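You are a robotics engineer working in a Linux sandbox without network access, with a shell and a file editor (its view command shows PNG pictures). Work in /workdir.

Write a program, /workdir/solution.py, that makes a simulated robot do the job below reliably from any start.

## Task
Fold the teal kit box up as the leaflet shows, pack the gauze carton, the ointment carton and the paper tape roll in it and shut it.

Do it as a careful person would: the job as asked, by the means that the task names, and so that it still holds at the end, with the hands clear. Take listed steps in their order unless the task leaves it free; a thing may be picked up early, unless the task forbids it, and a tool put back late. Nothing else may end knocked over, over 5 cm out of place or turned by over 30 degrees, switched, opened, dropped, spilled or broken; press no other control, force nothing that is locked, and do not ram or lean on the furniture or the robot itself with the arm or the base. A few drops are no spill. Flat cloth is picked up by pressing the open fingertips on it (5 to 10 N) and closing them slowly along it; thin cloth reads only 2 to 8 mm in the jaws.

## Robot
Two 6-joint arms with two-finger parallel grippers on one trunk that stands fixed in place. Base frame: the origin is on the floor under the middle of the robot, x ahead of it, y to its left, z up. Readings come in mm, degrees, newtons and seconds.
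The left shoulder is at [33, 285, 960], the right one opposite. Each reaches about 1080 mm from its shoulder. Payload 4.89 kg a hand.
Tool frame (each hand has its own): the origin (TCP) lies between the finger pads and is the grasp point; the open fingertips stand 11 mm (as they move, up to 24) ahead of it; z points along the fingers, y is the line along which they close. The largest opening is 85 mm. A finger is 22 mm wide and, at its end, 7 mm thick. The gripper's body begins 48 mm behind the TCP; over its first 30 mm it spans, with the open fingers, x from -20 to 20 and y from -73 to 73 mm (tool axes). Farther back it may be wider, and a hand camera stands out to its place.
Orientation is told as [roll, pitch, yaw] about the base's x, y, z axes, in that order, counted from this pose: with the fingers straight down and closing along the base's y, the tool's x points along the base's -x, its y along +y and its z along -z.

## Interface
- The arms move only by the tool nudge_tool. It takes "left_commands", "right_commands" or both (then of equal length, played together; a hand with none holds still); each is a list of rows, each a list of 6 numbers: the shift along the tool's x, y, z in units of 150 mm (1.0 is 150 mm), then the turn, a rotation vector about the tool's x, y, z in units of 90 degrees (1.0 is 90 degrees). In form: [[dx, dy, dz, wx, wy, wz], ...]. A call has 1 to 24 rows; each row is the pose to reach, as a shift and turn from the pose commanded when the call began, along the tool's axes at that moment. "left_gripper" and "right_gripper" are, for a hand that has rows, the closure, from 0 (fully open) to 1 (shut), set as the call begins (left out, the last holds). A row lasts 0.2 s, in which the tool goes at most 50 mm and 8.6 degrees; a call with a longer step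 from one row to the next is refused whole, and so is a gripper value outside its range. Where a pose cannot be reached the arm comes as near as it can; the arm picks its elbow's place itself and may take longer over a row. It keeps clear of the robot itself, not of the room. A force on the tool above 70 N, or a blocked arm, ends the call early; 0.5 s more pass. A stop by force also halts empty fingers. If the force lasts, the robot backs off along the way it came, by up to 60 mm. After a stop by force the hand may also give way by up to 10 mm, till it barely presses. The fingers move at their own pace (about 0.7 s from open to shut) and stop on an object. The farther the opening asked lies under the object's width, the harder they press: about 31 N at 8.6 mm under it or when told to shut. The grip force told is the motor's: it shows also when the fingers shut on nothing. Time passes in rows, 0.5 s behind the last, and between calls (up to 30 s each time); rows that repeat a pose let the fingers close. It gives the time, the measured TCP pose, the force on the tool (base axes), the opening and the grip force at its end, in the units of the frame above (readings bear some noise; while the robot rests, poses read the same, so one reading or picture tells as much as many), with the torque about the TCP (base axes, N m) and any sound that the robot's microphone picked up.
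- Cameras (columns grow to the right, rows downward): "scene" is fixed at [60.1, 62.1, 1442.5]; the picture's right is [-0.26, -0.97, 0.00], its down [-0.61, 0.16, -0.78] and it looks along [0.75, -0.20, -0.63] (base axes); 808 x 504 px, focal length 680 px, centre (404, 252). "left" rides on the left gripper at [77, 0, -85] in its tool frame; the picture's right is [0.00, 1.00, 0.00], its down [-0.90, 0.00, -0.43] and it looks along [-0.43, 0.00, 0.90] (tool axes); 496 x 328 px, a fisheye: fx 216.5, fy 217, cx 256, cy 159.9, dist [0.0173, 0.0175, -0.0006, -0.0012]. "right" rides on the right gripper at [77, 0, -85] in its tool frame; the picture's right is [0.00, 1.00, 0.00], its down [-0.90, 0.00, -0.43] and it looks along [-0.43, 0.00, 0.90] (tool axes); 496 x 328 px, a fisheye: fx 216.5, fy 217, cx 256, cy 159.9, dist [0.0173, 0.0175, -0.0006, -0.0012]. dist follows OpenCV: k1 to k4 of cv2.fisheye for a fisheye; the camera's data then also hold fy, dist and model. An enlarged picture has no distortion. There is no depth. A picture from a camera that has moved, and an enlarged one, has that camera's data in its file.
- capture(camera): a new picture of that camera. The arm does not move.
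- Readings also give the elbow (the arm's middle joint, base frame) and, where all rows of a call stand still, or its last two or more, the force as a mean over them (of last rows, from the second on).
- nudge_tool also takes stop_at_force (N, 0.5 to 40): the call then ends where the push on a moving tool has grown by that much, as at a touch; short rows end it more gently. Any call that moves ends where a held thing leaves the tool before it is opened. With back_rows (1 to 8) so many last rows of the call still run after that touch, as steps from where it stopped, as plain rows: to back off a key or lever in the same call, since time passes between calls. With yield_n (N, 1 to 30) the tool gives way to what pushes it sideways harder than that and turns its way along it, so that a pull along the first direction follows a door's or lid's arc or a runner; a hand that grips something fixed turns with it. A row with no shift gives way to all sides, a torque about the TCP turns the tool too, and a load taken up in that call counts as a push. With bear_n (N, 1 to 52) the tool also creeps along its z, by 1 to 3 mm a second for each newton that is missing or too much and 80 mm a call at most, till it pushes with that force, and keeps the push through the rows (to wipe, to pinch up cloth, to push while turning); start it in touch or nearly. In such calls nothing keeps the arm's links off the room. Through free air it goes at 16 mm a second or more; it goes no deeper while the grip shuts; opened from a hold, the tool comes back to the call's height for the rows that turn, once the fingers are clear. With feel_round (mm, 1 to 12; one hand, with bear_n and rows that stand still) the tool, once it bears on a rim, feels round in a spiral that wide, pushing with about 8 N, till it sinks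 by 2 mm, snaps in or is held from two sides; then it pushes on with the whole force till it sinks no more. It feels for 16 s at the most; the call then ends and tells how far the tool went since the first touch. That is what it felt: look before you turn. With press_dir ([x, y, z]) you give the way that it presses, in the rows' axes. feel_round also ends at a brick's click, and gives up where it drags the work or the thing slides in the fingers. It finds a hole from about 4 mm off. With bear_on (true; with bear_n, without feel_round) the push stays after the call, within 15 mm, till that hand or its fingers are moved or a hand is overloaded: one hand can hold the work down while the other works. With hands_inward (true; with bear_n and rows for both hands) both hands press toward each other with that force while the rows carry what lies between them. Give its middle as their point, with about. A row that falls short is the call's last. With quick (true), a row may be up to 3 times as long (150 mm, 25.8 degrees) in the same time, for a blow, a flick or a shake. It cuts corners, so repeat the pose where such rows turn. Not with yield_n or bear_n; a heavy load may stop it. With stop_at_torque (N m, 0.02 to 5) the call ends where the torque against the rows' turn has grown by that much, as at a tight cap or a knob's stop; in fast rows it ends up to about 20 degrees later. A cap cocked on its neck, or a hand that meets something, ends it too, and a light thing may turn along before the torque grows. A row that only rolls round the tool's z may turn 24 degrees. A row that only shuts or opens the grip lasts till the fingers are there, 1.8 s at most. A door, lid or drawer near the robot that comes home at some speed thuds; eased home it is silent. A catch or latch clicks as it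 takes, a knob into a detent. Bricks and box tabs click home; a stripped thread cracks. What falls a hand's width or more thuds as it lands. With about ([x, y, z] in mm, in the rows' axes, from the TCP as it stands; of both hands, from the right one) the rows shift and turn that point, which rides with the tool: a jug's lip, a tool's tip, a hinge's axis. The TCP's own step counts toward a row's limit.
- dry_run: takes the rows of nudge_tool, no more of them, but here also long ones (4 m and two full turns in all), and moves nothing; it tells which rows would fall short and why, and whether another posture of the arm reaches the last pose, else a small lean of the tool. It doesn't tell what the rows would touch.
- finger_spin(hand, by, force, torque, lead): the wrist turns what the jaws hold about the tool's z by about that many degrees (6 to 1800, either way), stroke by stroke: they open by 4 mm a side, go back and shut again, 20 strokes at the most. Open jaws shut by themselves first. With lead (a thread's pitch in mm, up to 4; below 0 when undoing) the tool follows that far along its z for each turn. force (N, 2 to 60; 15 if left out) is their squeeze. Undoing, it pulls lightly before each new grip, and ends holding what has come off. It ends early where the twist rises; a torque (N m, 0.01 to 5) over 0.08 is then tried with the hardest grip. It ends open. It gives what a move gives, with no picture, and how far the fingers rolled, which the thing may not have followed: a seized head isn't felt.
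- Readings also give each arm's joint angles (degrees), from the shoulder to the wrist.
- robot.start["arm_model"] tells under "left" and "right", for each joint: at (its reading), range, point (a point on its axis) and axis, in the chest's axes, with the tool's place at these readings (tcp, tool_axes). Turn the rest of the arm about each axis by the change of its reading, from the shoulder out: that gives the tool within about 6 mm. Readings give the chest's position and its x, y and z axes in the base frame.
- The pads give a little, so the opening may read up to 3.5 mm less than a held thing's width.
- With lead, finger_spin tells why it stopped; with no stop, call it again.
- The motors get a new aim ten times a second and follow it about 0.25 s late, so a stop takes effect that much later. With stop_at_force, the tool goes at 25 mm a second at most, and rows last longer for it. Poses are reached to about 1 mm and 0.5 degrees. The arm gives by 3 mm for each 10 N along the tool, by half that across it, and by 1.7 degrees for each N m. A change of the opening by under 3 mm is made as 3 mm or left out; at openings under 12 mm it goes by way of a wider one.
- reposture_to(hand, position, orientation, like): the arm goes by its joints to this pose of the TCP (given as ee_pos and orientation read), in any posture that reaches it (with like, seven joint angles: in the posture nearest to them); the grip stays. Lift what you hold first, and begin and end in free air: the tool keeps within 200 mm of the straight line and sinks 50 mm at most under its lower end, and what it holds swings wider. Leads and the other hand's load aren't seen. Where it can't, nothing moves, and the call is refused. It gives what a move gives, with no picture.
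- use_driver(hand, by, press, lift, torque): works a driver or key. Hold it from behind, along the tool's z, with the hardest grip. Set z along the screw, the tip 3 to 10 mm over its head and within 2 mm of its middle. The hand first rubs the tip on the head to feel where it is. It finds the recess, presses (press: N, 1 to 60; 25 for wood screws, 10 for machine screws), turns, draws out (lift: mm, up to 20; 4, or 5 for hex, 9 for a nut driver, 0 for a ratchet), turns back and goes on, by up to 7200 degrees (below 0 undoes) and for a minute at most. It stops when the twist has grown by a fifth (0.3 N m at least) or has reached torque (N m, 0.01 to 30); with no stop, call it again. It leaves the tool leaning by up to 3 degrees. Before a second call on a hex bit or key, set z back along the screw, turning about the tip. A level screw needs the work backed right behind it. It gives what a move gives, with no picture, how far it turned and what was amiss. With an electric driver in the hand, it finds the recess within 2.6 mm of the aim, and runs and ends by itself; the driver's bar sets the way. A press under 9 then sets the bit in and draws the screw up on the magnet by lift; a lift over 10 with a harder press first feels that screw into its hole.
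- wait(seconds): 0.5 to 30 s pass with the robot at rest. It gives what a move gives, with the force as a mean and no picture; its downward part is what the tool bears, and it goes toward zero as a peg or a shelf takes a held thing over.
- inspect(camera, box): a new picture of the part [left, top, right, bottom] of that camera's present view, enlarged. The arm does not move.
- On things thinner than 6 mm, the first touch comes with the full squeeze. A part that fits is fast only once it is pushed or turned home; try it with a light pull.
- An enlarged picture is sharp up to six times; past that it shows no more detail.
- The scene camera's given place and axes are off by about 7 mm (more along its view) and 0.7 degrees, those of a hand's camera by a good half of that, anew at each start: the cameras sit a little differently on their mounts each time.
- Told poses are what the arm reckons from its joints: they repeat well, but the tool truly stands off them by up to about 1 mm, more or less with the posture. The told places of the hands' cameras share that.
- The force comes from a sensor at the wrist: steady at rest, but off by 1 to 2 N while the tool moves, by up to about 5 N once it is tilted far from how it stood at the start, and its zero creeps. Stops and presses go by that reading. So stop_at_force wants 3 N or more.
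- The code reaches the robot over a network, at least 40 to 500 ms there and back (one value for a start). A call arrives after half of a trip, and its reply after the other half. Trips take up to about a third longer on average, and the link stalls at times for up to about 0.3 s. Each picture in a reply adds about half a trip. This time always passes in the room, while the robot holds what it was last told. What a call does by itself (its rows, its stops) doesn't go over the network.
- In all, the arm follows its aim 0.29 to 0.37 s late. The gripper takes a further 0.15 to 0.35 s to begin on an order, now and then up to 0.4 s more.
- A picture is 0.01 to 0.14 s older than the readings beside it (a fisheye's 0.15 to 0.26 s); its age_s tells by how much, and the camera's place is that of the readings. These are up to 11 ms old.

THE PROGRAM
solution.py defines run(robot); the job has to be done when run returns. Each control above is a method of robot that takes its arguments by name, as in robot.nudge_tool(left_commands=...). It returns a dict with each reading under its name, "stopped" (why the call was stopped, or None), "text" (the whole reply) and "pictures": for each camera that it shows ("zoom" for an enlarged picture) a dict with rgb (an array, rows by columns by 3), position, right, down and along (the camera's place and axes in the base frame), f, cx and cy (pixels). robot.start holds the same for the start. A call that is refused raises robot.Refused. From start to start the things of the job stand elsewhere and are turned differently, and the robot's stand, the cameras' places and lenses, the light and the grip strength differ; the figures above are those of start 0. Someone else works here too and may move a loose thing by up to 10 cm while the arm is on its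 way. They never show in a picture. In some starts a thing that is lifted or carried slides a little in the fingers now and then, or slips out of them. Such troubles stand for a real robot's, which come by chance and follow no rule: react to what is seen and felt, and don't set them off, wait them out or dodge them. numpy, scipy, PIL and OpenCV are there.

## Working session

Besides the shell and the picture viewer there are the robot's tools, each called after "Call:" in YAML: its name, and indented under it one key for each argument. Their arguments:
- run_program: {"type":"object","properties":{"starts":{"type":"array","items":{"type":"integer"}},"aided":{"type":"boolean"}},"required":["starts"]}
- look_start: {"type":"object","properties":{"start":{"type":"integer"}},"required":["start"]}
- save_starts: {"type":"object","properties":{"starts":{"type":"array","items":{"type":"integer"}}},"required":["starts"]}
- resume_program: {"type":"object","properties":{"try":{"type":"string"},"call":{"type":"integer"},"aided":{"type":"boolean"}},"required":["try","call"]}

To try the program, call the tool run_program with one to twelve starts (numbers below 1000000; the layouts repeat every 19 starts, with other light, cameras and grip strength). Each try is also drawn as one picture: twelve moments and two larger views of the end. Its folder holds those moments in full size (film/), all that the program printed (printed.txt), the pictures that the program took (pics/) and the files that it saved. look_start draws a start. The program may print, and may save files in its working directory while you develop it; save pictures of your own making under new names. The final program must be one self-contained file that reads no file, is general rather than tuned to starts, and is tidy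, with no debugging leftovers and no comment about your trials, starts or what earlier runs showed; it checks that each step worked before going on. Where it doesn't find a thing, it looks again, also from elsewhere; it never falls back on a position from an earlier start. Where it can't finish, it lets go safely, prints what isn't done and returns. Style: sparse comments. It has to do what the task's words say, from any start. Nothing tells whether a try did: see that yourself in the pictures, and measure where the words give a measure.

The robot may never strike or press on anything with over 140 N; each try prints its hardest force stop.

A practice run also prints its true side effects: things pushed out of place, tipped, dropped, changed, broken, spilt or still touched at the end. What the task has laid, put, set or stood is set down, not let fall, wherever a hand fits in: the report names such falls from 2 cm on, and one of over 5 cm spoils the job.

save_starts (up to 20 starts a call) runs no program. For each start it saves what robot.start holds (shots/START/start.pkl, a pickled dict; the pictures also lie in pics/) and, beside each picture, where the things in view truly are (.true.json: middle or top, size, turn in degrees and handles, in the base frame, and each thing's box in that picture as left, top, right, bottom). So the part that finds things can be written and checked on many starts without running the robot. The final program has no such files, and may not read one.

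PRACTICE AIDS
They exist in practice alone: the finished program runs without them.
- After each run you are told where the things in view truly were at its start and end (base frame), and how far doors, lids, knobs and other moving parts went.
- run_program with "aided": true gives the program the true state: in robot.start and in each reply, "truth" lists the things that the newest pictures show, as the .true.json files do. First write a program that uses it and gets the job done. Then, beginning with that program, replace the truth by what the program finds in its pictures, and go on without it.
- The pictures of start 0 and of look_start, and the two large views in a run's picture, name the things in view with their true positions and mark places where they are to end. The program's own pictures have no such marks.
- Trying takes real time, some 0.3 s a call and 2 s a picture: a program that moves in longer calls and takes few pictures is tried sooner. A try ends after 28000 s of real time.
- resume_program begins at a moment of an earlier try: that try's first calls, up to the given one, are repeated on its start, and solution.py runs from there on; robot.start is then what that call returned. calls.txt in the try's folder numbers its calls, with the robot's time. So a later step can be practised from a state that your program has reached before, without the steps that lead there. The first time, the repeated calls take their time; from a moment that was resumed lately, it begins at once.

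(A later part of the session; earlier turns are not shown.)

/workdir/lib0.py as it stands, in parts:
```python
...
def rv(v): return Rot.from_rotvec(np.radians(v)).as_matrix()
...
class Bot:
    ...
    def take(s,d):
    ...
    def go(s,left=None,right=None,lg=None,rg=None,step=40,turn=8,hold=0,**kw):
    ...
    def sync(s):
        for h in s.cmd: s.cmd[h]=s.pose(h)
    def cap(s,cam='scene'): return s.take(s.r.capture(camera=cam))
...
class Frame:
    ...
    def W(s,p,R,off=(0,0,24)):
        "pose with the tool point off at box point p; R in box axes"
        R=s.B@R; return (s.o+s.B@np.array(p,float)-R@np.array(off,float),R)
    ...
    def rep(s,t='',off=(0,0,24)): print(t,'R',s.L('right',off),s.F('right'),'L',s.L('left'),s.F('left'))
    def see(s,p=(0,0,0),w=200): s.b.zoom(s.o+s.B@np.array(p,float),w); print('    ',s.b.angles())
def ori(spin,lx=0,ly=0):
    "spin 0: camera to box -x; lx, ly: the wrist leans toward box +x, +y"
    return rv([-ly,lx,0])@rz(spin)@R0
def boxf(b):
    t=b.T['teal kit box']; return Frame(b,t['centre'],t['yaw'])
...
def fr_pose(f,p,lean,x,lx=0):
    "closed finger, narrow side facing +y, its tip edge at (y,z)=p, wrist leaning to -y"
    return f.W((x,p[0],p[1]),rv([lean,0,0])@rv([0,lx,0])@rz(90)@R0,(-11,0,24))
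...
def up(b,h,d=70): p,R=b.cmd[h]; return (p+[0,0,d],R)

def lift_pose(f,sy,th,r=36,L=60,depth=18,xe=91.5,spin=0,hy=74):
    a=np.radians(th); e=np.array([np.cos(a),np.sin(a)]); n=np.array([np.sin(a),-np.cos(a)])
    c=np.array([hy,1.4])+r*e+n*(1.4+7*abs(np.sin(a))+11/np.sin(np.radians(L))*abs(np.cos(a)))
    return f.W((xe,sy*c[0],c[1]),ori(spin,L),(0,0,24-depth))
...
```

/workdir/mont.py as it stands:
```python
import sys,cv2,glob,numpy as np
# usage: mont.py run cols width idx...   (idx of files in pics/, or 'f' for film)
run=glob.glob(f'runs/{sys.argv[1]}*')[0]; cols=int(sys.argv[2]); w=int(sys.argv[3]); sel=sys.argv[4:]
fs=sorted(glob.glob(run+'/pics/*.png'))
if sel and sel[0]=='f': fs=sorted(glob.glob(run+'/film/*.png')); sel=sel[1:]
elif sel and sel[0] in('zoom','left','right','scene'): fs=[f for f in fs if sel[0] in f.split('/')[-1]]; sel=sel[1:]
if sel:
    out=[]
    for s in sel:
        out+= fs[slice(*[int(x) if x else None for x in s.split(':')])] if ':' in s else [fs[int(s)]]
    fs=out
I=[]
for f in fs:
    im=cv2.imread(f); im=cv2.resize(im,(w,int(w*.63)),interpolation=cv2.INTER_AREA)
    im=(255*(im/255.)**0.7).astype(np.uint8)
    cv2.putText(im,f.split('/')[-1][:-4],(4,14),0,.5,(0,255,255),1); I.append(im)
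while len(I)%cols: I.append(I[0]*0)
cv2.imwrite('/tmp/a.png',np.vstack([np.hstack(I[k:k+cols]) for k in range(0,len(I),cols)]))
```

View /workdir/start0/pics/000_scene.png

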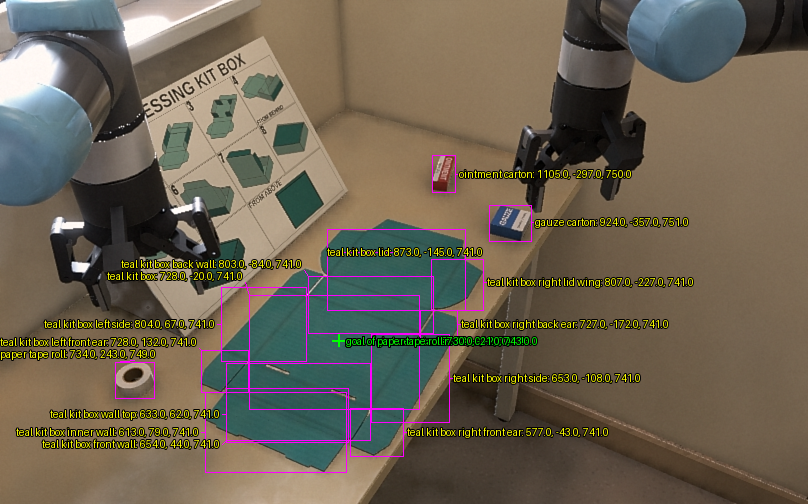

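```bash
cd /workdir && cat > exp/e12.py <<'EOF'
def run(robot):
    b=Bot(robot); f=Frame(b,(550,-9),-136); TO=(0,0,11)
    def S(t,p=(0,180,30),w=170): f.rep(t); f.see(p,w)
    P=lambda t,**k: lift_pose(f,1,t,r=27,xe=75,hy=260,spin=180,**k)
    b.go(right=up(b,'right',70))
    b.go(right=f.W((170,290,60),ori(180,50))); b.go(right=P(-15,depth=-40)); b.go(right=P(-15,depth=13))
    b.go(right=[P(t,depth=13) for t in range(-5,116,10)],hold=1); S('flap up')
    b.take(robot.wait(seconds=10))
    b.go(right=[P(t,depth=13) for t in range(105,39,-10)]); b.go(right=P(40,depth=-40)); b.go(right=up(b,'right',60),left=up(b,'left',20))
    b.go(left=up(b,'left',90),hold=1); b.sync(); S('back')
    f=boxf(b)
    def Fp(lam,pre=4.5,ye=-63,dz=0): return fr_pose(f,(ye,50.8+(75.4+ye)*np.tan(np.radians(lam))-pre+dz),lam,0)
    fin=np.array([[x,y,z] for x in (-11,11) for y in (42.5,49.5) for z in np.arange(-19,11.1,2)])
    def C(bw,ld,s=80,x=70,gap=0,rho=45,back=None):
        a=np.radians(bw); c=np.radians(bw+ld); h=np.array([0,74+48*np.cos(a),1.4+48*np.sin(a)])
        e=np.array([0,np.cos(c),np.sin(c)]); n=np.array([0,np.sin(c),-np.cos(c)])
        R=rv([-rho,0,0])@ori(180,60); sg=-np.sign(R[1,1])
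        tip=np.array([0,sg*46,11]); Q=(fin*[1,sg,1]-tip)@R.T+[x,0,0]; Q=Q[Q[:,0]<88.6]
        B=(fin*[1,-sg,1]-tip)@R.T+[x,0,0]; B=B[B[:,0]<92]
        p=h+n*(1.4+gap-(Q@n).min())
        if back is not None: s=(75.4+back-B[:,1].min()-p[1])/e[1]
        return f.W(p+s*e+[x,0,0],R,tip)
    p=C(-5,0,s=-5,x=74,rho=20)
    b.go(left=Fp(35,dz=50),right=f.W((190,140,90),ori(180,50)),rg=0)
    b.go(left=Fp(35,dz=15),right=(p[0]+f.B@[60,0,0],p[1]))
    b.go(left=Fp(35),right=p); S('hold',(0,40,60),200)
    b.go(right=[C(t,0,s=np.interp(t,[20,70],[-5,80]),x=np.interp(t,[20,70],[74,70]),rho=np.interp(t,[0,90],[20,45])) for t in range(0,91,6)]); S('bw90',(0,40,60),200)
    V=lambda ld,back=0: C(90,ld,rho=min(45,105-ld),back=back)
    b.go(right=[C(90,t) for t in range(10,41,10)]+[V(50,4),V(56,1),V(62)],hold=1); S(62,(0,0,60),170)
    for lam,ld in ((20,61),(5,60),(5,66),(5,72),(5,78)):
        b.go(left=Fp(lam),right=V(ld),turn=3,step=5,hold=1); S((lam,ld),(0,-30,60),130)
    b.go(left=Fp(5,ye=-72,dz=10),step=5); b.go(left=Fp(5,ye=-110,dz=60)); S('off',(0,0,60),170)
    b.go(right=[V(t) for t in range(80,93,2)],hold=1); S('92',(0,0,60),170)
    b.go(right=up(b,'right',60),step=5); S('free',(0,0,60),170)
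    b.take(robot.wait(seconds=20)); S('later',(0,0,60),170)
EOF
cat lib0.py exp/e12.py > solution.py
```

```text
(no output)
```

Call:
resume_program:
  try: "025"
  call: 222
  aided: true

```text
refused: try: one of 017_start0, 018_start0, 019_start0, 020_start0, 021_start0, 022_start0, 023_start0, 024_start0, 025_start0, 026_start0, 027_start0, 028_start0
```

Call:
resume_program:
  try: "025_start0"
  call: 222
  aided: true

```text
start 0: the program ran to its end; ended at 610 s after 40 calls; force stops 0; side effects: w kit lid is still touched; picture: runs/029_start0/film.png
truly, at the start (base frame, mm): teal kit box middle [728.0, -20.0, 741.0], turned -131.0 degrees; gauze carton middle [924.0, -357.0, 751.0], turned -38.0 degrees; teal kit box inside top [730.0, -21.0, 743.0], turned -131.0 degrees; ointment carton middle [1105.0, -297.0, 750.0], turned 153.0 degrees; paper tape roll middle [734.0, 243.0, 749.0], turned -72.0 degrees; teal kit box inner wall middle [613.0, 79.0, 741.0], turned to 0.0 degrees (shut 90.0, open 0.0); teal kit box left front ear middle [728.0, 132.0, 741.0], turned to -0.0 degrees (shut 90.0, open 0.0); teal kit box wall top middle [633.0, 62.0, 741.0], turned to -0.0 degrees (shut 90.0, open 0.0); teal kit box front wall middle [654.0, 44.0, 741.0], turned to -0.0 degrees (shut 90.0, open 0.0); teal kit box right back ear middle [727.0, -172.0, 741.0], turned to 0.0 degrees (shut 90.0, open 0.0); teal kit box right lid wing middle [807.0, -227.0, 741.0], turned to 0.0 degrees (shut 90.0, open 0.0); teal kit box left side middle [804.0, 67.0, 741.0], turned to 0.0 degrees (shut 90.0, open 0.0); teal kit box right side middle [653.0, -108.0, 741.0], turned to 0.0 degrees (shut 90.0, open 0.0); teal kit box right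 front ear middle [577.0, -43.0, 741.0], turned to -0.0 degrees (shut 90.0, open 0.0); teal kit box back wall middle [803.0, -84.0, 741.0], turned to -0.0 degrees (shut 90.0, open 0.0); teal kit box lid middle [873.0, -145.0, 741.0], turned to 0.0 degrees (shut 90.0, open 0.0)
truly, at the end (base frame, mm): teal kit box middle [547.0, 57.0, 741.0], turned -151.0 degrees; gauze carton middle [924.0, -357.0, 751.0], turned -38.0 degrees; teal kit box inside top [548.0, 55.0, 743.0], turned -151.0 degrees; ointment carton middle [1105.0, -297.0, 750.0], turned 153.0 degrees; teal kit box right lid wing middle [533.0, -91.0, 850.0], turned to 100.4 degrees (shut 90.0, open 0.0); teal kit box wall top middle [513.0, 119.0, 790.0], turned to 87.7 degrees (shut 90.0, open 0.0); teal kit box right back ear middle [524.0, -35.0, 766.0], turned to 93.5 degrees (shut 90.0, open 0.0); teal kit box lid middle [614.0, -63.0, 839.0], turned to 15.2 degrees (shut 90.0, open 0.0); teal kit box inner wall middle [515.0, 116.0, 766.0], turned to 91.4 degrees (shut 90.0, open 0.0); teal kit box front wall middle [512.0, 122.0, 766.0], turned to 89.4 degrees (shut 90.0, open 0.0); teal kit box lid flap middle [624.0, -82.0, 917.0], turned to 58.7 degrees (shut 90.0, open 0.0); teal kit box right side middle [467.0, 12.0, 766.0], turned to 89.2 degrees (shut 90.0, open 0.0); teal kit box back wall middle [591.0, -22.0, 759.0], turned to 48.0 degrees (shut 90.0, open 0.0); teal kit box left lid wing middle [680.0, -10.0, 850.0], turned to 101.5 degrees (shut 90.0, open 0.0); teal kit box left side middle [628.0, 101.0, 766.0], turned to 89.2 degrees (shut 90.0, open 0.0); teal kit box left back ear middle [638.0, 26.0, 766.0], turned to 90.1 degrees (shut 90.0, open 0.0)
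truly, parts that move: teal kit box inner wall turns from 90 (shut) to 0 (open) degrees: 0 at the start, 0 to 91.6 on the way, 91.4 at the end; teal kit box left front ear turns from 90 (shut) to 0 (open) degrees: -0 at the start, -0 to -0 on the way, -0 at the end; teal kit box wall top turns from 90 (shut) to 0 (open) degrees: -0 at the start, -0 to 87.7 on the way, 87.7 at the end; teal kit box front wall turns from 90 (shut) to 0 (open) degrees: -0 at the start, -0 to 90.6 on the way, 89.4 at the end; teal kit box right back ear turns from 90 (shut) to 0 (open) degrees: 0 at the start, 0 to 117.3 on the way, 93.5 at the end; teal kit box right lid wing turns from 90 (shut) to 0 (open) degrees: 0 at the start, 0 to 103.5 on the way, 100.4 at the end; teal kit box left side turns from 90 (shut) to 0 (open) degrees: 0 at the start, 0 to 89.2 on the way, 89.2 at the end; teal kit box right side turns from 90 (shut) to 0 (open) degrees: 0 at the start, 0 to 89.2 on the way, 89.2 at the end
w=102 ls=89 lf=58 rbe=94 rlw=100 rs=89 wt=88 box [555.0, 1.0, 741.0] -140.0 t0
hold R [ 62.4 156.4 -45.7] [ 5.  -0.7  0.2] L [ -0.4 -72.3  51.7] [ 1.6 -2.6 10. ]
     bw=7 fw=89 iw=92 lbe=90 llw=102 ls=89 lf=58 rbe=94 rlw=100 rs=89 wt=88 box [555.0, 1.0, 741.0] -140.0 t0
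bw90 R [ 58.8 113.1  92.8] [6.1 1.  1.8] L [ -0.3 -72.8  48.3] [-0.3 -1.8  1.4]
     bw=64 fw=89 iw=92 lbe=90 llw=102 ls=89 lf=58 rbe=93 rlw=100 rs=89 wt=88 box [568.0, -1.0, 778.0] -136.0 t30
62 R [62.7 51.6 60.2] [18.7 16.8  8.9] L [ -5.  -74.3  55.5] [-10.2 -10.   17.5]
     bw=92 fw=91 iw=92 lbe=117 llw=102 ls=89 lid=32 lf=58 rbe=117 rlw=100 rs=89 wt=88 box [553.0, 2.0, 755.0] -149.0 t10
(20, 61) R [62.2 51.4 60. ] [16.3 14.8  7.1] L [ -4.8 -74.5  53.3] [-9.5 -7.9 16.8]
     bw=92 fw=91 iw=92 lbe=117 llw=102 ls=89 lid=32 lf=62 rbe=117 rlw=100 rs=89 wt=88 box [553.0, 3.0, 755.0] -149.0 t10
(5, 60) R [60.4 49.9 57.9] [12.6  6.6 -0.7] L [ -3.6 -73.6  51.7] [-7.  -5.7 16.2]
     bw=91 fw=90 iw=91 lbe=111 llw=102 ls=89 lid=31 lf=80 rbe=111 rlw=100 rs=89 wt=88 box [555.0, 14.0, 744.0] -144.0 t2
(5, 66) R [60.2 47.8 56.5] [11.2  8.6  2.4] L [ -3.3 -73.4  51.6] [-6.4 -4.2 15.3]
     bw=91 fw=90 iw=91 lbe=111 llw=102 ls=89 lid=35 lf=67 rbe=111 rlw=100 rs=89 wt=88 box [555.0, 15.0, 743.0] -143.0 t1
(5, 72) R [60.8 44.5 55.8] [13.3  9.9  5.4] L [ -3.3 -73.2  51.6] [-6.6 -4.6 14.8]
     bw=91 fw=90 iw=91 lbe=111 llw=102 ls=89 lid=36 lf=63 rbe=111 rlw=100 rs=89 wt=88 box [555.0, 16.0, 741.0] -143.0 t0
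(5, 78) R [61.  41.7 53.6] [13.9  8.7  7. ] L [ -3.2 -73.7  51.6] [-6.8 -5.6 15.1]
     bw=91 fw=90 iw=91 lbe=111 llw=102 ls=89 lid=36 lf=62 rbe=111 rlw=100 rs=89 wt=88 box [555.0, 17.0, 741.0] -142.0 t0
off R [57.9 39.1 50.5] [ 4.8 -0.5  0.2] L [  -0.5 -121.3  100.9] [ 0.2 -0.3  0.4]
     bw=47 fw=89 iw=91 lbe=90 llw=102 ls=89 lid=15 lf=59 rbe=94 rlw=100 rs=89 wt=88 box [558.0, 37.0, 741.0] -142.0 t0
92 R [58.1 34.8 42.2] [ 4.4 -0.3  0.4] L [  -0.6 -121.1  101.1] [ 0.2 -0.4  0.5]
     bw=47 fw=89 iw=91 lbe=90 llw=102 ls=89 lid=15 lf=59 rbe=94 rlw=100 rs=89 wt=88 box [557.0, 41.0, 741.0] -144.0 t0
free R [ 58.4  35.  101.9] [ 4.7 -0.2 -0.1] L [  -0.6 -121.1  101.1] [ 0.2 -0.3  0.3]
     bw=48 fw=89 iw=91 lbe=90 llw=102 ls=89 lid=15 lf=59 rbe=94 rlw=100 rs=89 wt=88 box [547.0, 57.0, 741.0] -151.0 t0
later R [ 58.4  35.  101.9] [ 4.8 -0.1  0.2] L [  -0.6 -121.1  101.1] [ 0.4 -0.2  0.4]
     bw=48 fw=89 iw=91 lbe=90 llw=102 ls=89 lid=15 lf=59 rbe=94 rlw=100 rs=89 wt=88 box [547.0, 57.0, 741.0] -151.0 t0
```

```bash
cd /workdir && head -20 runs/029*/printed.txt; python mont.py 029 3 520 zoom 0:9
```

```text
flap up R [ 64.  262.6  25.3] [ 4.7  4.8 -1.2] L [-15.4 188.3   5.9] [ 0.1 -7.1 13.7]
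     bw=7 fw=89 iw=92 lbe=90 llw=102 ls=89 lf=100 rbe=94 rlw=100 rs=89 wt=88 box [556.0, 0.0, 751.0] -140.0 t7
  off left 7.3 0.4 []
back R [109.8 290.9  86. ] [ 4.5 -0.4  0.1] L [-14.9 189.9 116.7] [-0.2 -0.6 -0.9]
     bw=7 fw=89 iw=92 lbe=90 llw=102 ls=89 lf=58 rbe=94 rlw=100 rs=89 wt=88 box [555.0, 1.0, 741.0] -140.0 t0
hold R [ 62.4 156.4 -45.7] [ 5.  -0.7  0.2] L [ -0.4 -72.3  51.7] [ 1.6 -2.6 10. ]
     bw=7 fw=89 iw=92 lbe=90 llw=102 ls=89 lf=58 rbe=94 rlw=100 rs=89 wt=88 box [555.0, 1.0, 741.0] -140.0 t0
bw90 R [ 58.8 113.1  92.8] [6.1 1.  1.8] L [ -0.3 -72.8  48.3] [-0.3 -1.8  1.4]
     bw=64 fw=89 iw=92 lbe=90 llw=102 ls=89 lf=58 rbe=93 rlw=100 rs=89 wt=88 box [568.0, -1.0, 778.0] -136.0 t30
62 R [62.7 51.6 60.2] [18.7 16.8  8.9] L [ -5.  -74.3  55.5] [-10.2 -10.   17.5]
     bw=92 fw=91 iw=92 lbe=117 llw=102 ls=89 lid=32 lf=58 rbe=117 rlw=100 rs=89 wt=88 box [553.0, 2.0, 755.0] -149.0 t10
(20, 61) R [62.2 51.4 60. ] [16.3 14.8  7.1] L [ -4.8 -74.5  53.3] [-9.5 -7.9 16.8]
     bw=92 fw=91 iw=92 lbe=117 llw=102 ls=89 lid=32 lf=62 rbe=117 rlw=100 rs=89 wt=88 box [553.0, 3.0, 755.0] -149.0 t10
(5, 60) R [60.4 49.9 57.9] [12.6  6.6 -0.7] L [ -3.6 -73.6  51.7] [-7.  -5.7 16.2]
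     bw=91 fw=90 iw=91 lbe=111 llw=102 ls=89 lid=31 lf=80 rbe=111 rlw=100 rs=89 wt=88 box [555.0, 14.0, 744.0] -144.0 t2
(5, 66) R [60.2 47.8 56.5] [11.2  8.6  2.4] L [ -3.3 -73.4  51.6] [-6.4 -4.2 15.3]
     bw=91 fw=90 iw=91 lbe=111 llw=102 ls=89 lid=35 lf=67 rbe=111 rlw=100 rs=89 wt=88 box [555.0, 15.0, 743.0] -143.0 t1
(5, 72) R [60.8 44.5 55.8] [13.3  9.9  5.4] L [ -3.3 -73.2  51.6] [-6.6 -4.6 14.8]
     bw=91 fw=90 iw=91 lbe=111 llw=102 ls=89 lid=36 lf=63 rbe=111 rlw=100 rs=89 wt=88 box [555.0, 16.0, 741.0] -143.0 t0
(5, 78) R [61.  41.7 53.6] [13.9  8.7  7. ] L [ -3.2 -73.7  51.6] [-6.8 -5.6 15.1]
```

View /tmp/a.png

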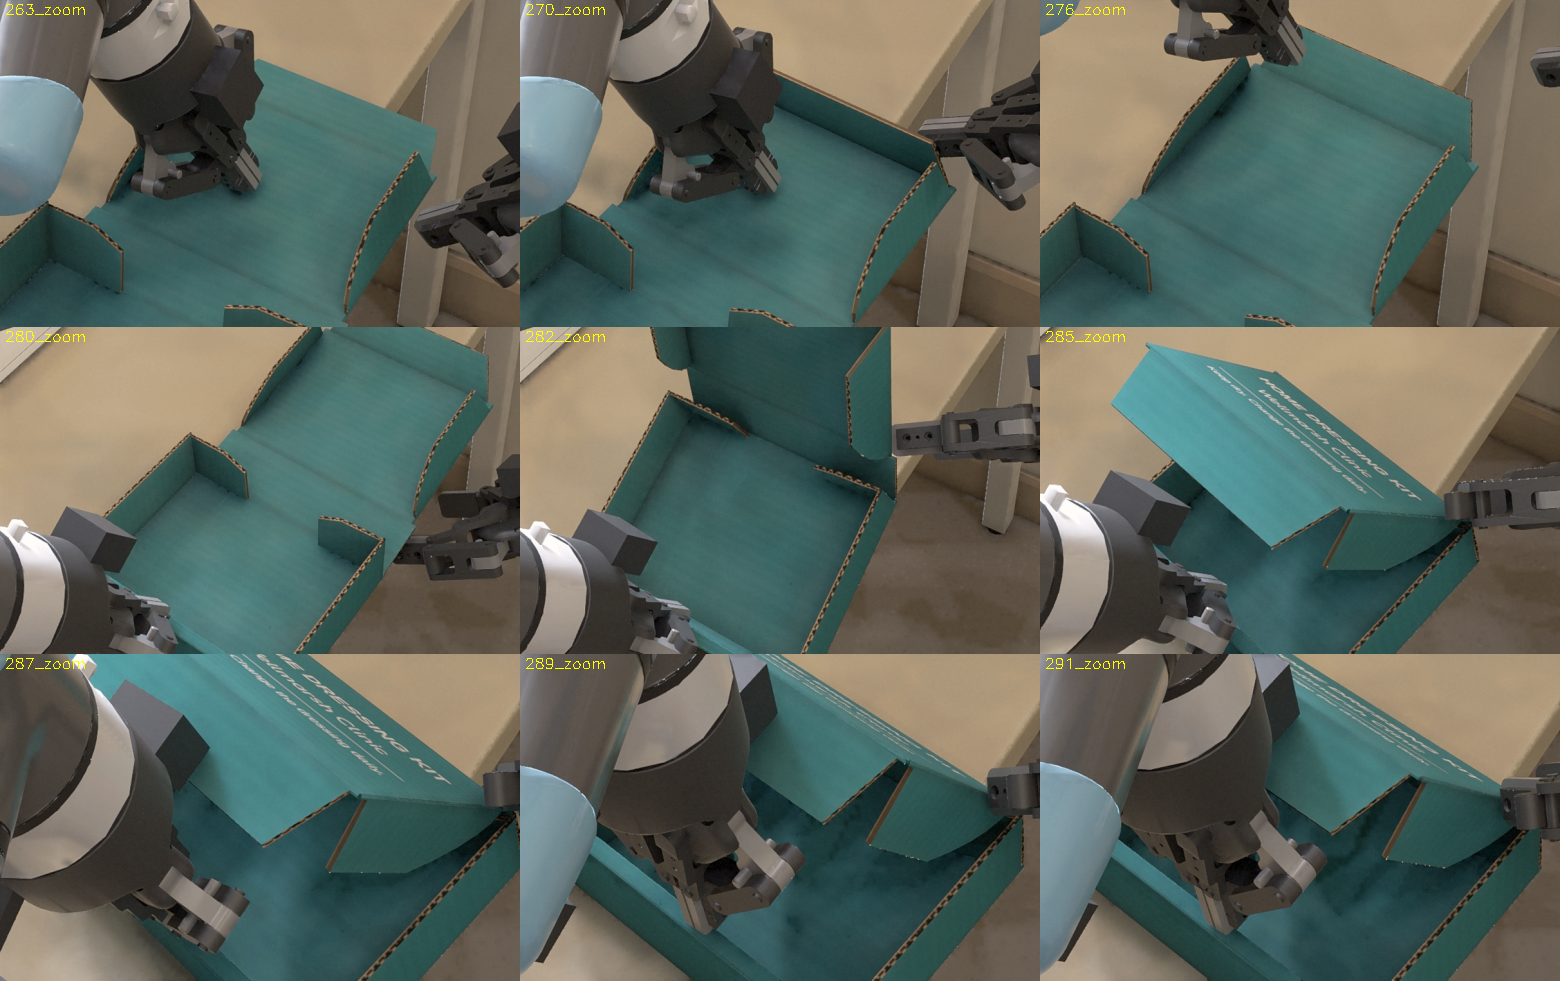

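```bash
cd /workdir && cat > exp/e13.py <<'EOF'
def run(robot):
    b=Bot(robot); b.cap(); f=boxf(b)
    def S(t,p=(0,180,30),w=170): f.rep(t); f.see(p,w)
    def Fp(lam,pre=5,ye=-63,dz=0): return fr_pose(f,(ye,50.8+(75.4+ye)*np.tan(np.radians(lam))-pre+dz),lam,0)
    fin=np.array([[x,y,z] for x in (-11,11) for y in (42.5,49.5) for z in np.arange(-19,11.1,2)])
    def C(bw,ld,s=80,x=70,gap=0,rho=45,back=None):
        a=np.radians(bw); c=np.radians(bw+ld); h=np.array([0,74+48*np.cos(a),1.4+48*np.sin(a)])
        e=np.array([0,np.cos(c),np.sin(c)]); n=np.array([0,np.sin(c),-np.cos(c)])
        R=rv([-rho,0,0])@ori(180,60); sg=-np.sign(R[1,1])
        tip=np.array([0,sg*46,11]); Q=(fin*[1,sg,1]-tip)@R.T+[x,0,0]; Q=Q[Q[:,0]<88.6]
        B=(fin*[1,-sg,1]-tip)@R.T+[x,0,0]; B=B[B[:,0]<92]
        p=h+n*(1.4+gap-(Q@n).min())
        if back is not None: s=(75.4+back-B[:,1].min()-p[1])/e[1]
        return f.W(p+s*e+[x,0,0],R,tip)
    p=C(-3,0,x=74,rho=20)
    b.go(left=Fp(5,dz=50),right=f.W((190,220,90),ori(180,50)),rg=0)
    b.go(left=Fp(5,dz=15),right=(p[0]+f.B@[60,0,0],p[1]))
    b.go(left=Fp(5),right=p); S('hold',(0,40,60),200)
    K=lambda c: C(.62*c,.38*c,x=np.interp(c,[20,70],[74,70]),rho=np.interp(c,[0,90],[20,45]))
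    b.go(right=[K(c) for c in range(0,61,6)]); S('60',(0,40,60),200)
    b.go(right=[K(c) for c in range(66,121,6)]); S('120',(0,40,60),200)
    V=lambda ld,back=0: C(90,ld,rho=min(45,105-ld),back=back)
    b.go(right=[K(128),K(136),V(52,4)],left=[Fp(15),Fp(30),Fp(40)],hold=1); S(52,(0,0,60),170)
    b.go(right=[V(56,1),V(62)],hold=1); S(62,(0,0,60),170)
    for lam,ld in ((20,61),(5,60),(5,66),(5,72),(5,78)):
        b.go(left=Fp(lam),right=V(ld),turn=3,step=5,hold=1); S((lam,ld),(0,-30,60),130)
    b.go(left=Fp(5,ye=-72,dz=10),step=5); b.go(left=Fp(5,ye=-110,dz=60)); S('off',(0,0,60),170)
    b.go(right=[V(t) for t in range(80,93,2)],hold=1); S('92',(0,0,60),170)
    b.go(right=up(b,'right',60),step=5); S('free',(0,0,60),170)
    b.take(robot.wait(seconds=20)); S('later',(0,0,60),170)
EOF
cat lib0.py exp/e13.py > solution.py; sed -n 272,280p runs/029*/calls.txt | cut -c1-150
```

```text
(no output)
```

```bash
cd /workdir && wc -l runs/029*/calls.txt; head -30 runs/029*/calls.txt | cut -c1-120; grep -n "" runs/029*/calls.txt | tail -45 | cut -c1-100
```

```text
262 runs/029_start0/calls.txt
1 4.4 s nudge_tool
2 5.8 s nudge_tool
3 6.9 s nudge_tool
4 10.5 s nudge_tool
5 11.5 s nudge_tool
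6 11.7 s inspect
7 12.7 s nudge_tool
8 13.9 s nudge_tool
9 15.3 s nudge_tool
10 16.3 s nudge_tool
11 16.4 s inspect
12 18.2 s nudge_tool
13 19.4 s nudge_tool
14 21.2 s nudge_tool
15 21.4 s inspect
16 23.0 s nudge_tool
17 23.1 s inspect
18 25.2 s nudge_tool
19 25.3 s inspect
20 30.1 s nudge_tool
21 30.2 s inspect
22 45.9 s wait
23 48.3 s nudge_tool
24 48.4 s inspect
25 51.9 s nudge_tool
26 52.0 s capture
27 52.2 s inspect
28 82.8 s wait
29 82.9 s inspect
30 85.8 s nudge_tool
218:218 518.3 s nudge_tool
219:219 518.4 s inspect
220:220 529.1 s wait
221:221 531.9 s nudge_tool
222:222 532.0 s inspect
223:223 533.2 s nudge_tool
224:224 534.6 s nudge_tool
225:225 536.0 s nudge_tool
226:226 537.2 s nudge_tool
227:227 540.8 s nudge_tool
228:228 540.9 s capture
229:229 541.1 s inspect
230:230 551.8 s wait
231:231 553.9 s nudge_tool
232:232 555.1 s nudge_tool
233:233 556.3 s nudge_tool
234:234 557.9 s nudge_tool
235:235 558.0 s inspect
236:236 561.2 s nudge_tool
237:237 562.8 s nudge_tool
238:238 564.0 s nudge_tool
239:239 564.1 s inspect
240:240 568.1 s nudge_tool
241:241 568.3 s inspect
242:242 570.7 s nudge_tool
243:243 570.8 s inspect
244:244 572.9 s nudge_tool
245:245 573.0 s inspect
246:246 575.0 s nudge_tool
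247:247 575.1 s inspect
248:248 576.6 s nudge_tool
249:249 576.7 s inspect
250:250 578.2 s nudge_tool
251:251 578.3 s inspect
252:252 579.7 s nudge_tool
253:253 579.8 s inspect
254:254 581.3 s nudge_tool
255:255 582.5 s nudge_tool
256:256 582.6 s inspect
257:257 585.1 s nudge_tool
258:258 585.2 s inspect
259:259 588.6 s nudge_tool
260:260 588.7 s inspect
261:261 609.4 s wait
262:262 609.5 s inspect
```

Call:
resume_program:
  try: "029_start0"
  call: 235
  aided: true

```text
start 0: the program ran to its end; ended at 614 s after 33 calls; force stops 0; side effects: none; picture: runs/030_start0/film.png
truly, at the start (base frame, mm): teal kit box middle [728.0, -20.0, 741.0], turned -131.0 degrees; gauze carton middle [924.0, -357.0, 751.0], turned -38.0 degrees; teal kit box inside top [730.0, -21.0, 743.0], turned -131.0 degrees; ointment carton middle [1105.0, -297.0, 750.0], turned 153.0 degrees; paper tape roll middle [734.0, 243.0, 749.0], turned -72.0 degrees; teal kit box inner wall middle [613.0, 79.0, 741.0], turned to 0.0 degrees (shut 90.0, open 0.0); teal kit box left front ear middle [728.0, 132.0, 741.0], turned to -0.0 degrees (shut 90.0, open 0.0); teal kit box wall top middle [633.0, 62.0, 741.0], turned to -0.0 degrees (shut 90.0, open 0.0); teal kit box front wall middle [654.0, 44.0, 741.0], turned to -0.0 degrees (shut 90.0, open 0.0); teal kit box right back ear middle [727.0, -172.0, 741.0], turned to 0.0 degrees (shut 90.0, open 0.0); teal kit box right lid wing middle [807.0, -227.0, 741.0], turned to 0.0 degrees (shut 90.0, open 0.0); teal kit box left side middle [804.0, 67.0, 741.0], turned to 0.0 degrees (shut 90.0, open 0.0); teal kit box right side middle [653.0, -108.0, 741.0], turned to 0.0 degrees (shut 90.0, open 0.0);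 teal kit box right front ear middle [577.0, -43.0, 741.0], turned to -0.0 degrees (shut 90.0, open 0.0); teal kit box back wall middle [803.0, -84.0, 741.0], turned to -0.0 degrees (shut 90.0, open 0.0); teal kit box lid middle [873.0, -145.0, 741.0], turned to 0.0 degrees (shut 90.0, open 0.0)
truly, at the end (base frame, mm): teal kit box middle [550.0, 7.0, 741.0], turned -144.0 degrees; gauze carton middle [924.0, -357.0, 751.0], turned -38.0 degrees; ointment carton middle [1105.0, -297.0, 750.0], turned 153.0 degrees; teal kit box wall top middle [508.0, 65.0, 790.0], turned to 87.6 degrees (shut 90.0, open 0.0); teal kit box right back ear middle [540.0, -88.0, 766.0], turned to 89.4 degrees (shut 90.0, open 0.0); teal kit box right lid wing middle [485.0, -45.0, 772.0], turned to 100.0 degrees (shut 90.0, open 0.0); teal kit box right side middle [476.0, -47.0, 766.0], turned to 89.2 degrees (shut 90.0, open 0.0); teal kit box front wall middle [506.0, 67.0, 766.0], turned to 89.4 degrees (shut 90.0, open 0.0); teal kit box lid flap middle [513.0, 58.0, 770.0], turned to 87.1 degrees (shut 90.0, open 0.0); teal kit box lid middle [554.0, 2.0, 790.0], turned to 92.5 degrees (shut 90.0, open 0.0); teal kit box inner wall middle [511.0, 62.0, 766.0], turned to 91.6 degrees (shut 90.0, open 0.0); teal kit box back wall middle [595.0, -53.0, 766.0], turned to 87.4 degrees (shut 90.0, open 0.0); teal kit box left back ear middle [645.0, -12.0, 766.0], turned to 89.4 degrees (shut 90.0, open 0.0); teal kit box left lid wing middle [620.0, 53.0, 772.0], turned to 101.2 degrees (shut 90.0, open 0.0); teal kit box left side middle [624.0, 61.0, 766.0], turned to 89.2 degrees (shut 90.0, open 0.0)
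truly, parts that move: teal kit box inner wall turns from 90 (shut) to 0 (open) degrees: 0 at the start, 0 to 91.6 on the way, 91.6 at the end; teal kit box left front ear turns from 90 (shut) to 0 (open) degrees: -0 at the start, -0 to -0 on the way, -0 at the end; teal kit box wall top turns from 90 (shut) to 0 (open) degrees: -0 at the start, -0 to 87.6 on the way, 87.6 at the end; teal kit box front wall turns from 90 (shut) to 0 (open) degrees: -0 at the start, -0 to 90.6 on the way, 89.4 at the end; teal kit box right back ear turns from 90 (shut) to 0 (open) degrees: 0 at the start, 0 to 93.5 on the way, 89.4 at the end; teal kit box right lid wing turns from 90 (shut) to 0 (open) degrees: 0 at the start, 0 to 100.5 on the way, 100 at the end; teal kit box left side turns from 90 (shut) to 0 (open) degrees: 0 at the start, 0 to 89.2 on the way, 89.2 at the end; teal kit box right side turns from 90 (shut) to 0 (open) degrees: 0 at the start, 0 to 89.2 on the way, 89.2 at the end
     bw=52 fw=90 iw=92 lbe=90 llw=102 ls=89 lid=3 lf=58 rbe=94 rlw=100 rs=89 wt=88 box [556.0, 1.0, 742.0] -140.0 t0
120 R [59.6 85.8 87. ] [5.8 2.1 0.4] L [ -0.8 -73.7  50.5] [ 1.5 -2.8 13.9]
     bw=91 fw=91 iw=92 lbe=91 llw=102 ls=89 lid=19 lf=58 rbe=94 rlw=100 rs=89 wt=88 box [556.0, 1.0, 743.0] -140.0 t1
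52 R [59.  52.3 67. ] [5.3 1.3 1.1] L [ -1.2 -71.7  50.8] [-0.3 -3.8  7.2]
     bw=91 fw=90 iw=92 lbe=92 llw=102 ls=89 lid=50 lf=58 rbe=94 rlw=100 rs=89 wt=88 box [555.0, -1.0, 741.0] -141.0 t0
62 R [59.6 47.  58.4] [4.8 0.1 2.2] L [ -1.2 -71.6  50.8] [-0.3 -3.5  7.8]
     bw=91 fw=90 iw=92 lbe=92 llw=102 ls=89 lid=59 lf=58 rbe=94 rlw=100 rs=89 wt=88 box [555.0, -1.0, 741.0] -141.0 t0
(20, 61) R [59.3 48.1 59.1] [6.2 2.4 3.5] L [ -1.4 -73.1  50.4] [ 0.5 -2.7 10.6]
     bw=91 fw=89 iw=92 lbe=91 llw=102 ls=89 lid=58 lf=63 rbe=94 rlw=100 rs=89 wt=88 box [555.0, -1.0, 741.0] -142.0 t0
(5, 60) R [59.6 49.1 60.6] [5.6 2.5 7.3] L [ -1.6 -73.4  50.6] [-1.4 -3.8 13.7]
     bw=90 fw=89 iw=92 lbe=90 llw=102 ls=89 lid=55 lf=88 rbe=94 rlw=100 rs=89 wt=88 box [555.0, -1.0, 741.0] -142.0 t0
(5, 66) R [59.3 45.7 57.7] [6.3 3.1 4.3] L [ -1.6 -73.5  50.7] [-0.9 -3.1 13.8]
     bw=91 fw=89 iw=92 lbe=90 llw=102 ls=89 lid=62 lf=93 rbe=94 rlw=100 rs=89 wt=88 box [555.0, -1.0, 741.0] -142.0 t0
(5, 72) R [59.  42.8 55.1] [5.3 2.6 3.6] L [ -1.6 -73.4  50.7] [-1.1 -2.9 14.1]
     bw=90 fw=89 iw=92 lbe=90 llw=102 ls=89 lid=69 lf=99 rbe=93 rlw=100 rs=89 wt=88 box [554.0, -2.0, 741.0] -142.0 t0
(5, 78) R [59.1 39.8 51.8] [5.3 1.6 3.3] L [ -1.6 -73.4  50.7] [-1.1 -2.7 13.6]
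     bw=90 fw=89 iw=92 lbe=90 llw=102 ls=89 lid=76 lf=99 rbe=93 rlw=100 rs=89 wt=88 box [554.0, -2.0, 741.0] -142.0 t0
off R [58.9 39.7 51.5] [ 4.6 -0.4  0.4] L [  -0.4 -121.3  100.9] [-0.  -0.6  0.2]
     bw=86 fw=89 iw=92 lbe=89 llw=102 ls=89 lid=80 lf=92 rbe=89 rlw=100 rs=89 wt=88 box [551.0, 4.0, 741.0] -143.0 t0
92 R [59.2 35.4 42.7] [5.8 0.8 2.5] L [  -0.6 -121.   100.8] [ 0.  -0.3  0.1]
     bw=88 fw=89 iw=92 lbe=90 llw=101 ls=89 lid=92 lf=87 rbe=90 rlw=100 rs=89 wt=88 box [550.0, 7.0, 744.0] -144.0 t3
free R [ 59.1  35.3 102.2] [ 4.8 -0.2 -0.2] L [  -0.6 -121.   100.8] [ 0.4 -0.2  0.2]
     bw=87 fw=89 iw=92 lbe=89 llw=101 ls=89 lid=92 lf=87 rbe=89 rlw=100 rs=89 wt=88 box [550.0, 7.0, 741.0] -144.0 t0
later R [ 59.1  35.3 102.2] [ 4.6 -0.2  0. ] L [  -0.6 -121.   100.8] [ 0.2 -0.3 -0.2]
     bw=87 fw=89 iw=92 lbe=89 llw=101 ls=89 lid=92 lf=87 rbe=89 rlw=100 rs=89 wt=88 box [550.0, 7.0, 741.0] -144.0 t0
```

```bash
cd /workdir && cut -c1-150 runs/030*/printed.txt; python mont.py 030 4 400 zoom -15:
```

```text
hold R [ 63.1 241.6 -47.3] [ 4.7 -0.7  0.4] L [ -0.6 -73.2  50.5] [ 2.4 -1.4 13.6]
     bw=7 fw=90 iw=92 lbe=90 llw=102 ls=89 lf=58 rbe=94 rlw=100 rs=89 wt=88 box [555.0, 1.0, 741.0] -140.0 t0
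60 R [ 59.8 191.   65.3] [ 4.8 -0.  -0.2] L [ -0.8 -73.2  50.5] [ 2.  -2.  14.3]
     bw=52 fw=90 iw=92 lbe=90 llw=102 ls=89 lid=3 lf=58 rbe=94 rlw=100 rs=89 wt=88 box [556.0, 1.0, 742.0] -140.0 t0
120 R [59.6 85.8 87. ] [5.8 2.1 0.4] L [ -0.8 -73.7  50.5] [ 1.5 -2.8 13.9]
     bw=91 fw=91 iw=92 lbe=91 llw=102 ls=89 lid=19 lf=58 rbe=94 rlw=100 rs=89 wt=88 box [556.0, 1.0, 743.0] -140.0 t1
52 R [59.  52.3 67. ] [5.3 1.3 1.1] L [ -1.2 -71.7  50.8] [-0.3 -3.8  7.2]
     bw=91 fw=90 iw=92 lbe=92 llw=102 ls=89 lid=50 lf=58 rbe=94 rlw=100 rs=89 wt=88 box [555.0, -1.0, 741.0] -141.0 t0
62 R [59.6 47.  58.4] [4.8 0.1 2.2] L [ -1.2 -71.6  50.8] [-0.3 -3.5  7.8]
     bw=91 fw=90 iw=92 lbe=92 llw=102 ls=89 lid=59 lf=58 rbe=94 rlw=100 rs=89 wt=88 box [555.0, -1.0, 741.0] -141.0 t0
(20, 61) R [59.3 48.1 59.1] [6.2 2.4 3.5] L [ -1.4 -73.1  50.4] [ 0.5 -2.7 10.6]
     bw=91 fw=89 iw=92 lbe=91 llw=102 ls=89 lid=58 lf=63 rbe=94 rlw=100 rs=89 wt=88 box [555.0, -1.0, 741.0] -142.0 t0
(5, 60) R [59.6 49.1 60.6] [5.6 2.5 7.3] L [ -1.6 -73.4  50.6] [-1.4 -3.8 13.7]
     bw=90 fw=89 iw=92 lbe=90 llw=102 ls=89 lid=55 lf=88 rbe=94 rlw=100 rs=89 wt=88 box [555.0, -1.0, 741.0] -142.0 t0
(5, 66) R [59.3 45.7 57.7] [6.3 3.1 4.3] L [ -1.6 -73.5  50.7] [-0.9 -3.1 13.8]
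     bw=91 fw=89 iw=92 lbe=90 llw=102 ls=89 lid=62 lf=93 rbe=94 rlw=100 rs=89 wt=88 box [555.0, -1.0, 741.0] -142.0 t0
(5, 72) R [59.  42.8 55.1] [5.3 2.6 3.6] L [ -1.6 -73.4  50.7] [-1.1 -2.9 14.1]
     bw=90 fw=89 iw=92 lbe=90 llw=102 ls=89 lid=69 lf=99 rbe=93 rlw=100 rs=89 wt=88 box [554.0, -2.0, 741.0] -142.0 t0
(5, 78) R [59.1 39.8 51.8] [5.3 1.6 3.3] L [ -1.6 -73.4  50.7] [-1.1 -2.7 13.6]
     bw=90 fw=89 iw=92 lbe=90 llw=102 ls=89 lid=76 lf=99 rbe=93 rlw=100 rs=89 wt=88 box [554.0, -2.0, 741.0] -142.0 t0
off R [58.9 39.7 51.5] [ 4.6 -0.4  0.4] L [  -0.4 -121.3  100.9] [-0.  -0.6  0.2]
     bw=86 fw=89 iw=92 lbe=89 llw=102 ls=89 lid=80 lf=92 rbe=89 rlw=100 rs=89 wt=88 box [551.0, 4.0, 741.0] -143.0 t0
92 R [59.2 35.4 42.7] [5.8 0.8 2.5] L [  -0.6 -121.   100.8] [ 0.  -0.3  0.1]
     bw=88 fw=89 iw=92 lbe=90 llw=101 ls=89 lid=92 lf=87 rbe=90 rlw=100 rs=89 wt=88 box [550.0, 7.0, 744.0] -144.0 t3
free R [ 59.1  35.3 102.2] [ 4.8 -0.2 -0.2] L [  -0.6 -121.   100.8] [ 0.4 -0.2  0.2]
     bw=87 fw=89 iw=92 lbe=89 llw=101 ls=89 lid=92 lf=87 rbe=89 rlw=100 rs=89 wt=88 box [550.0, 7.0, 741.0] -144.0 t0
later R [ 59.1  35.3 102.2] [ 4.6 -0.2  0. ] L [  -0.6 -121.   100.8] [ 0.2 -0.3 -0.2]
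     bw=87 fw=89 iw=92 lbe=89 llw=101 ls=89 lid=92 lf=87 rbe=89 rlw=100 rs=89 wt=88 box [550.0, 7.0, 741.0] -144.0 t0
```

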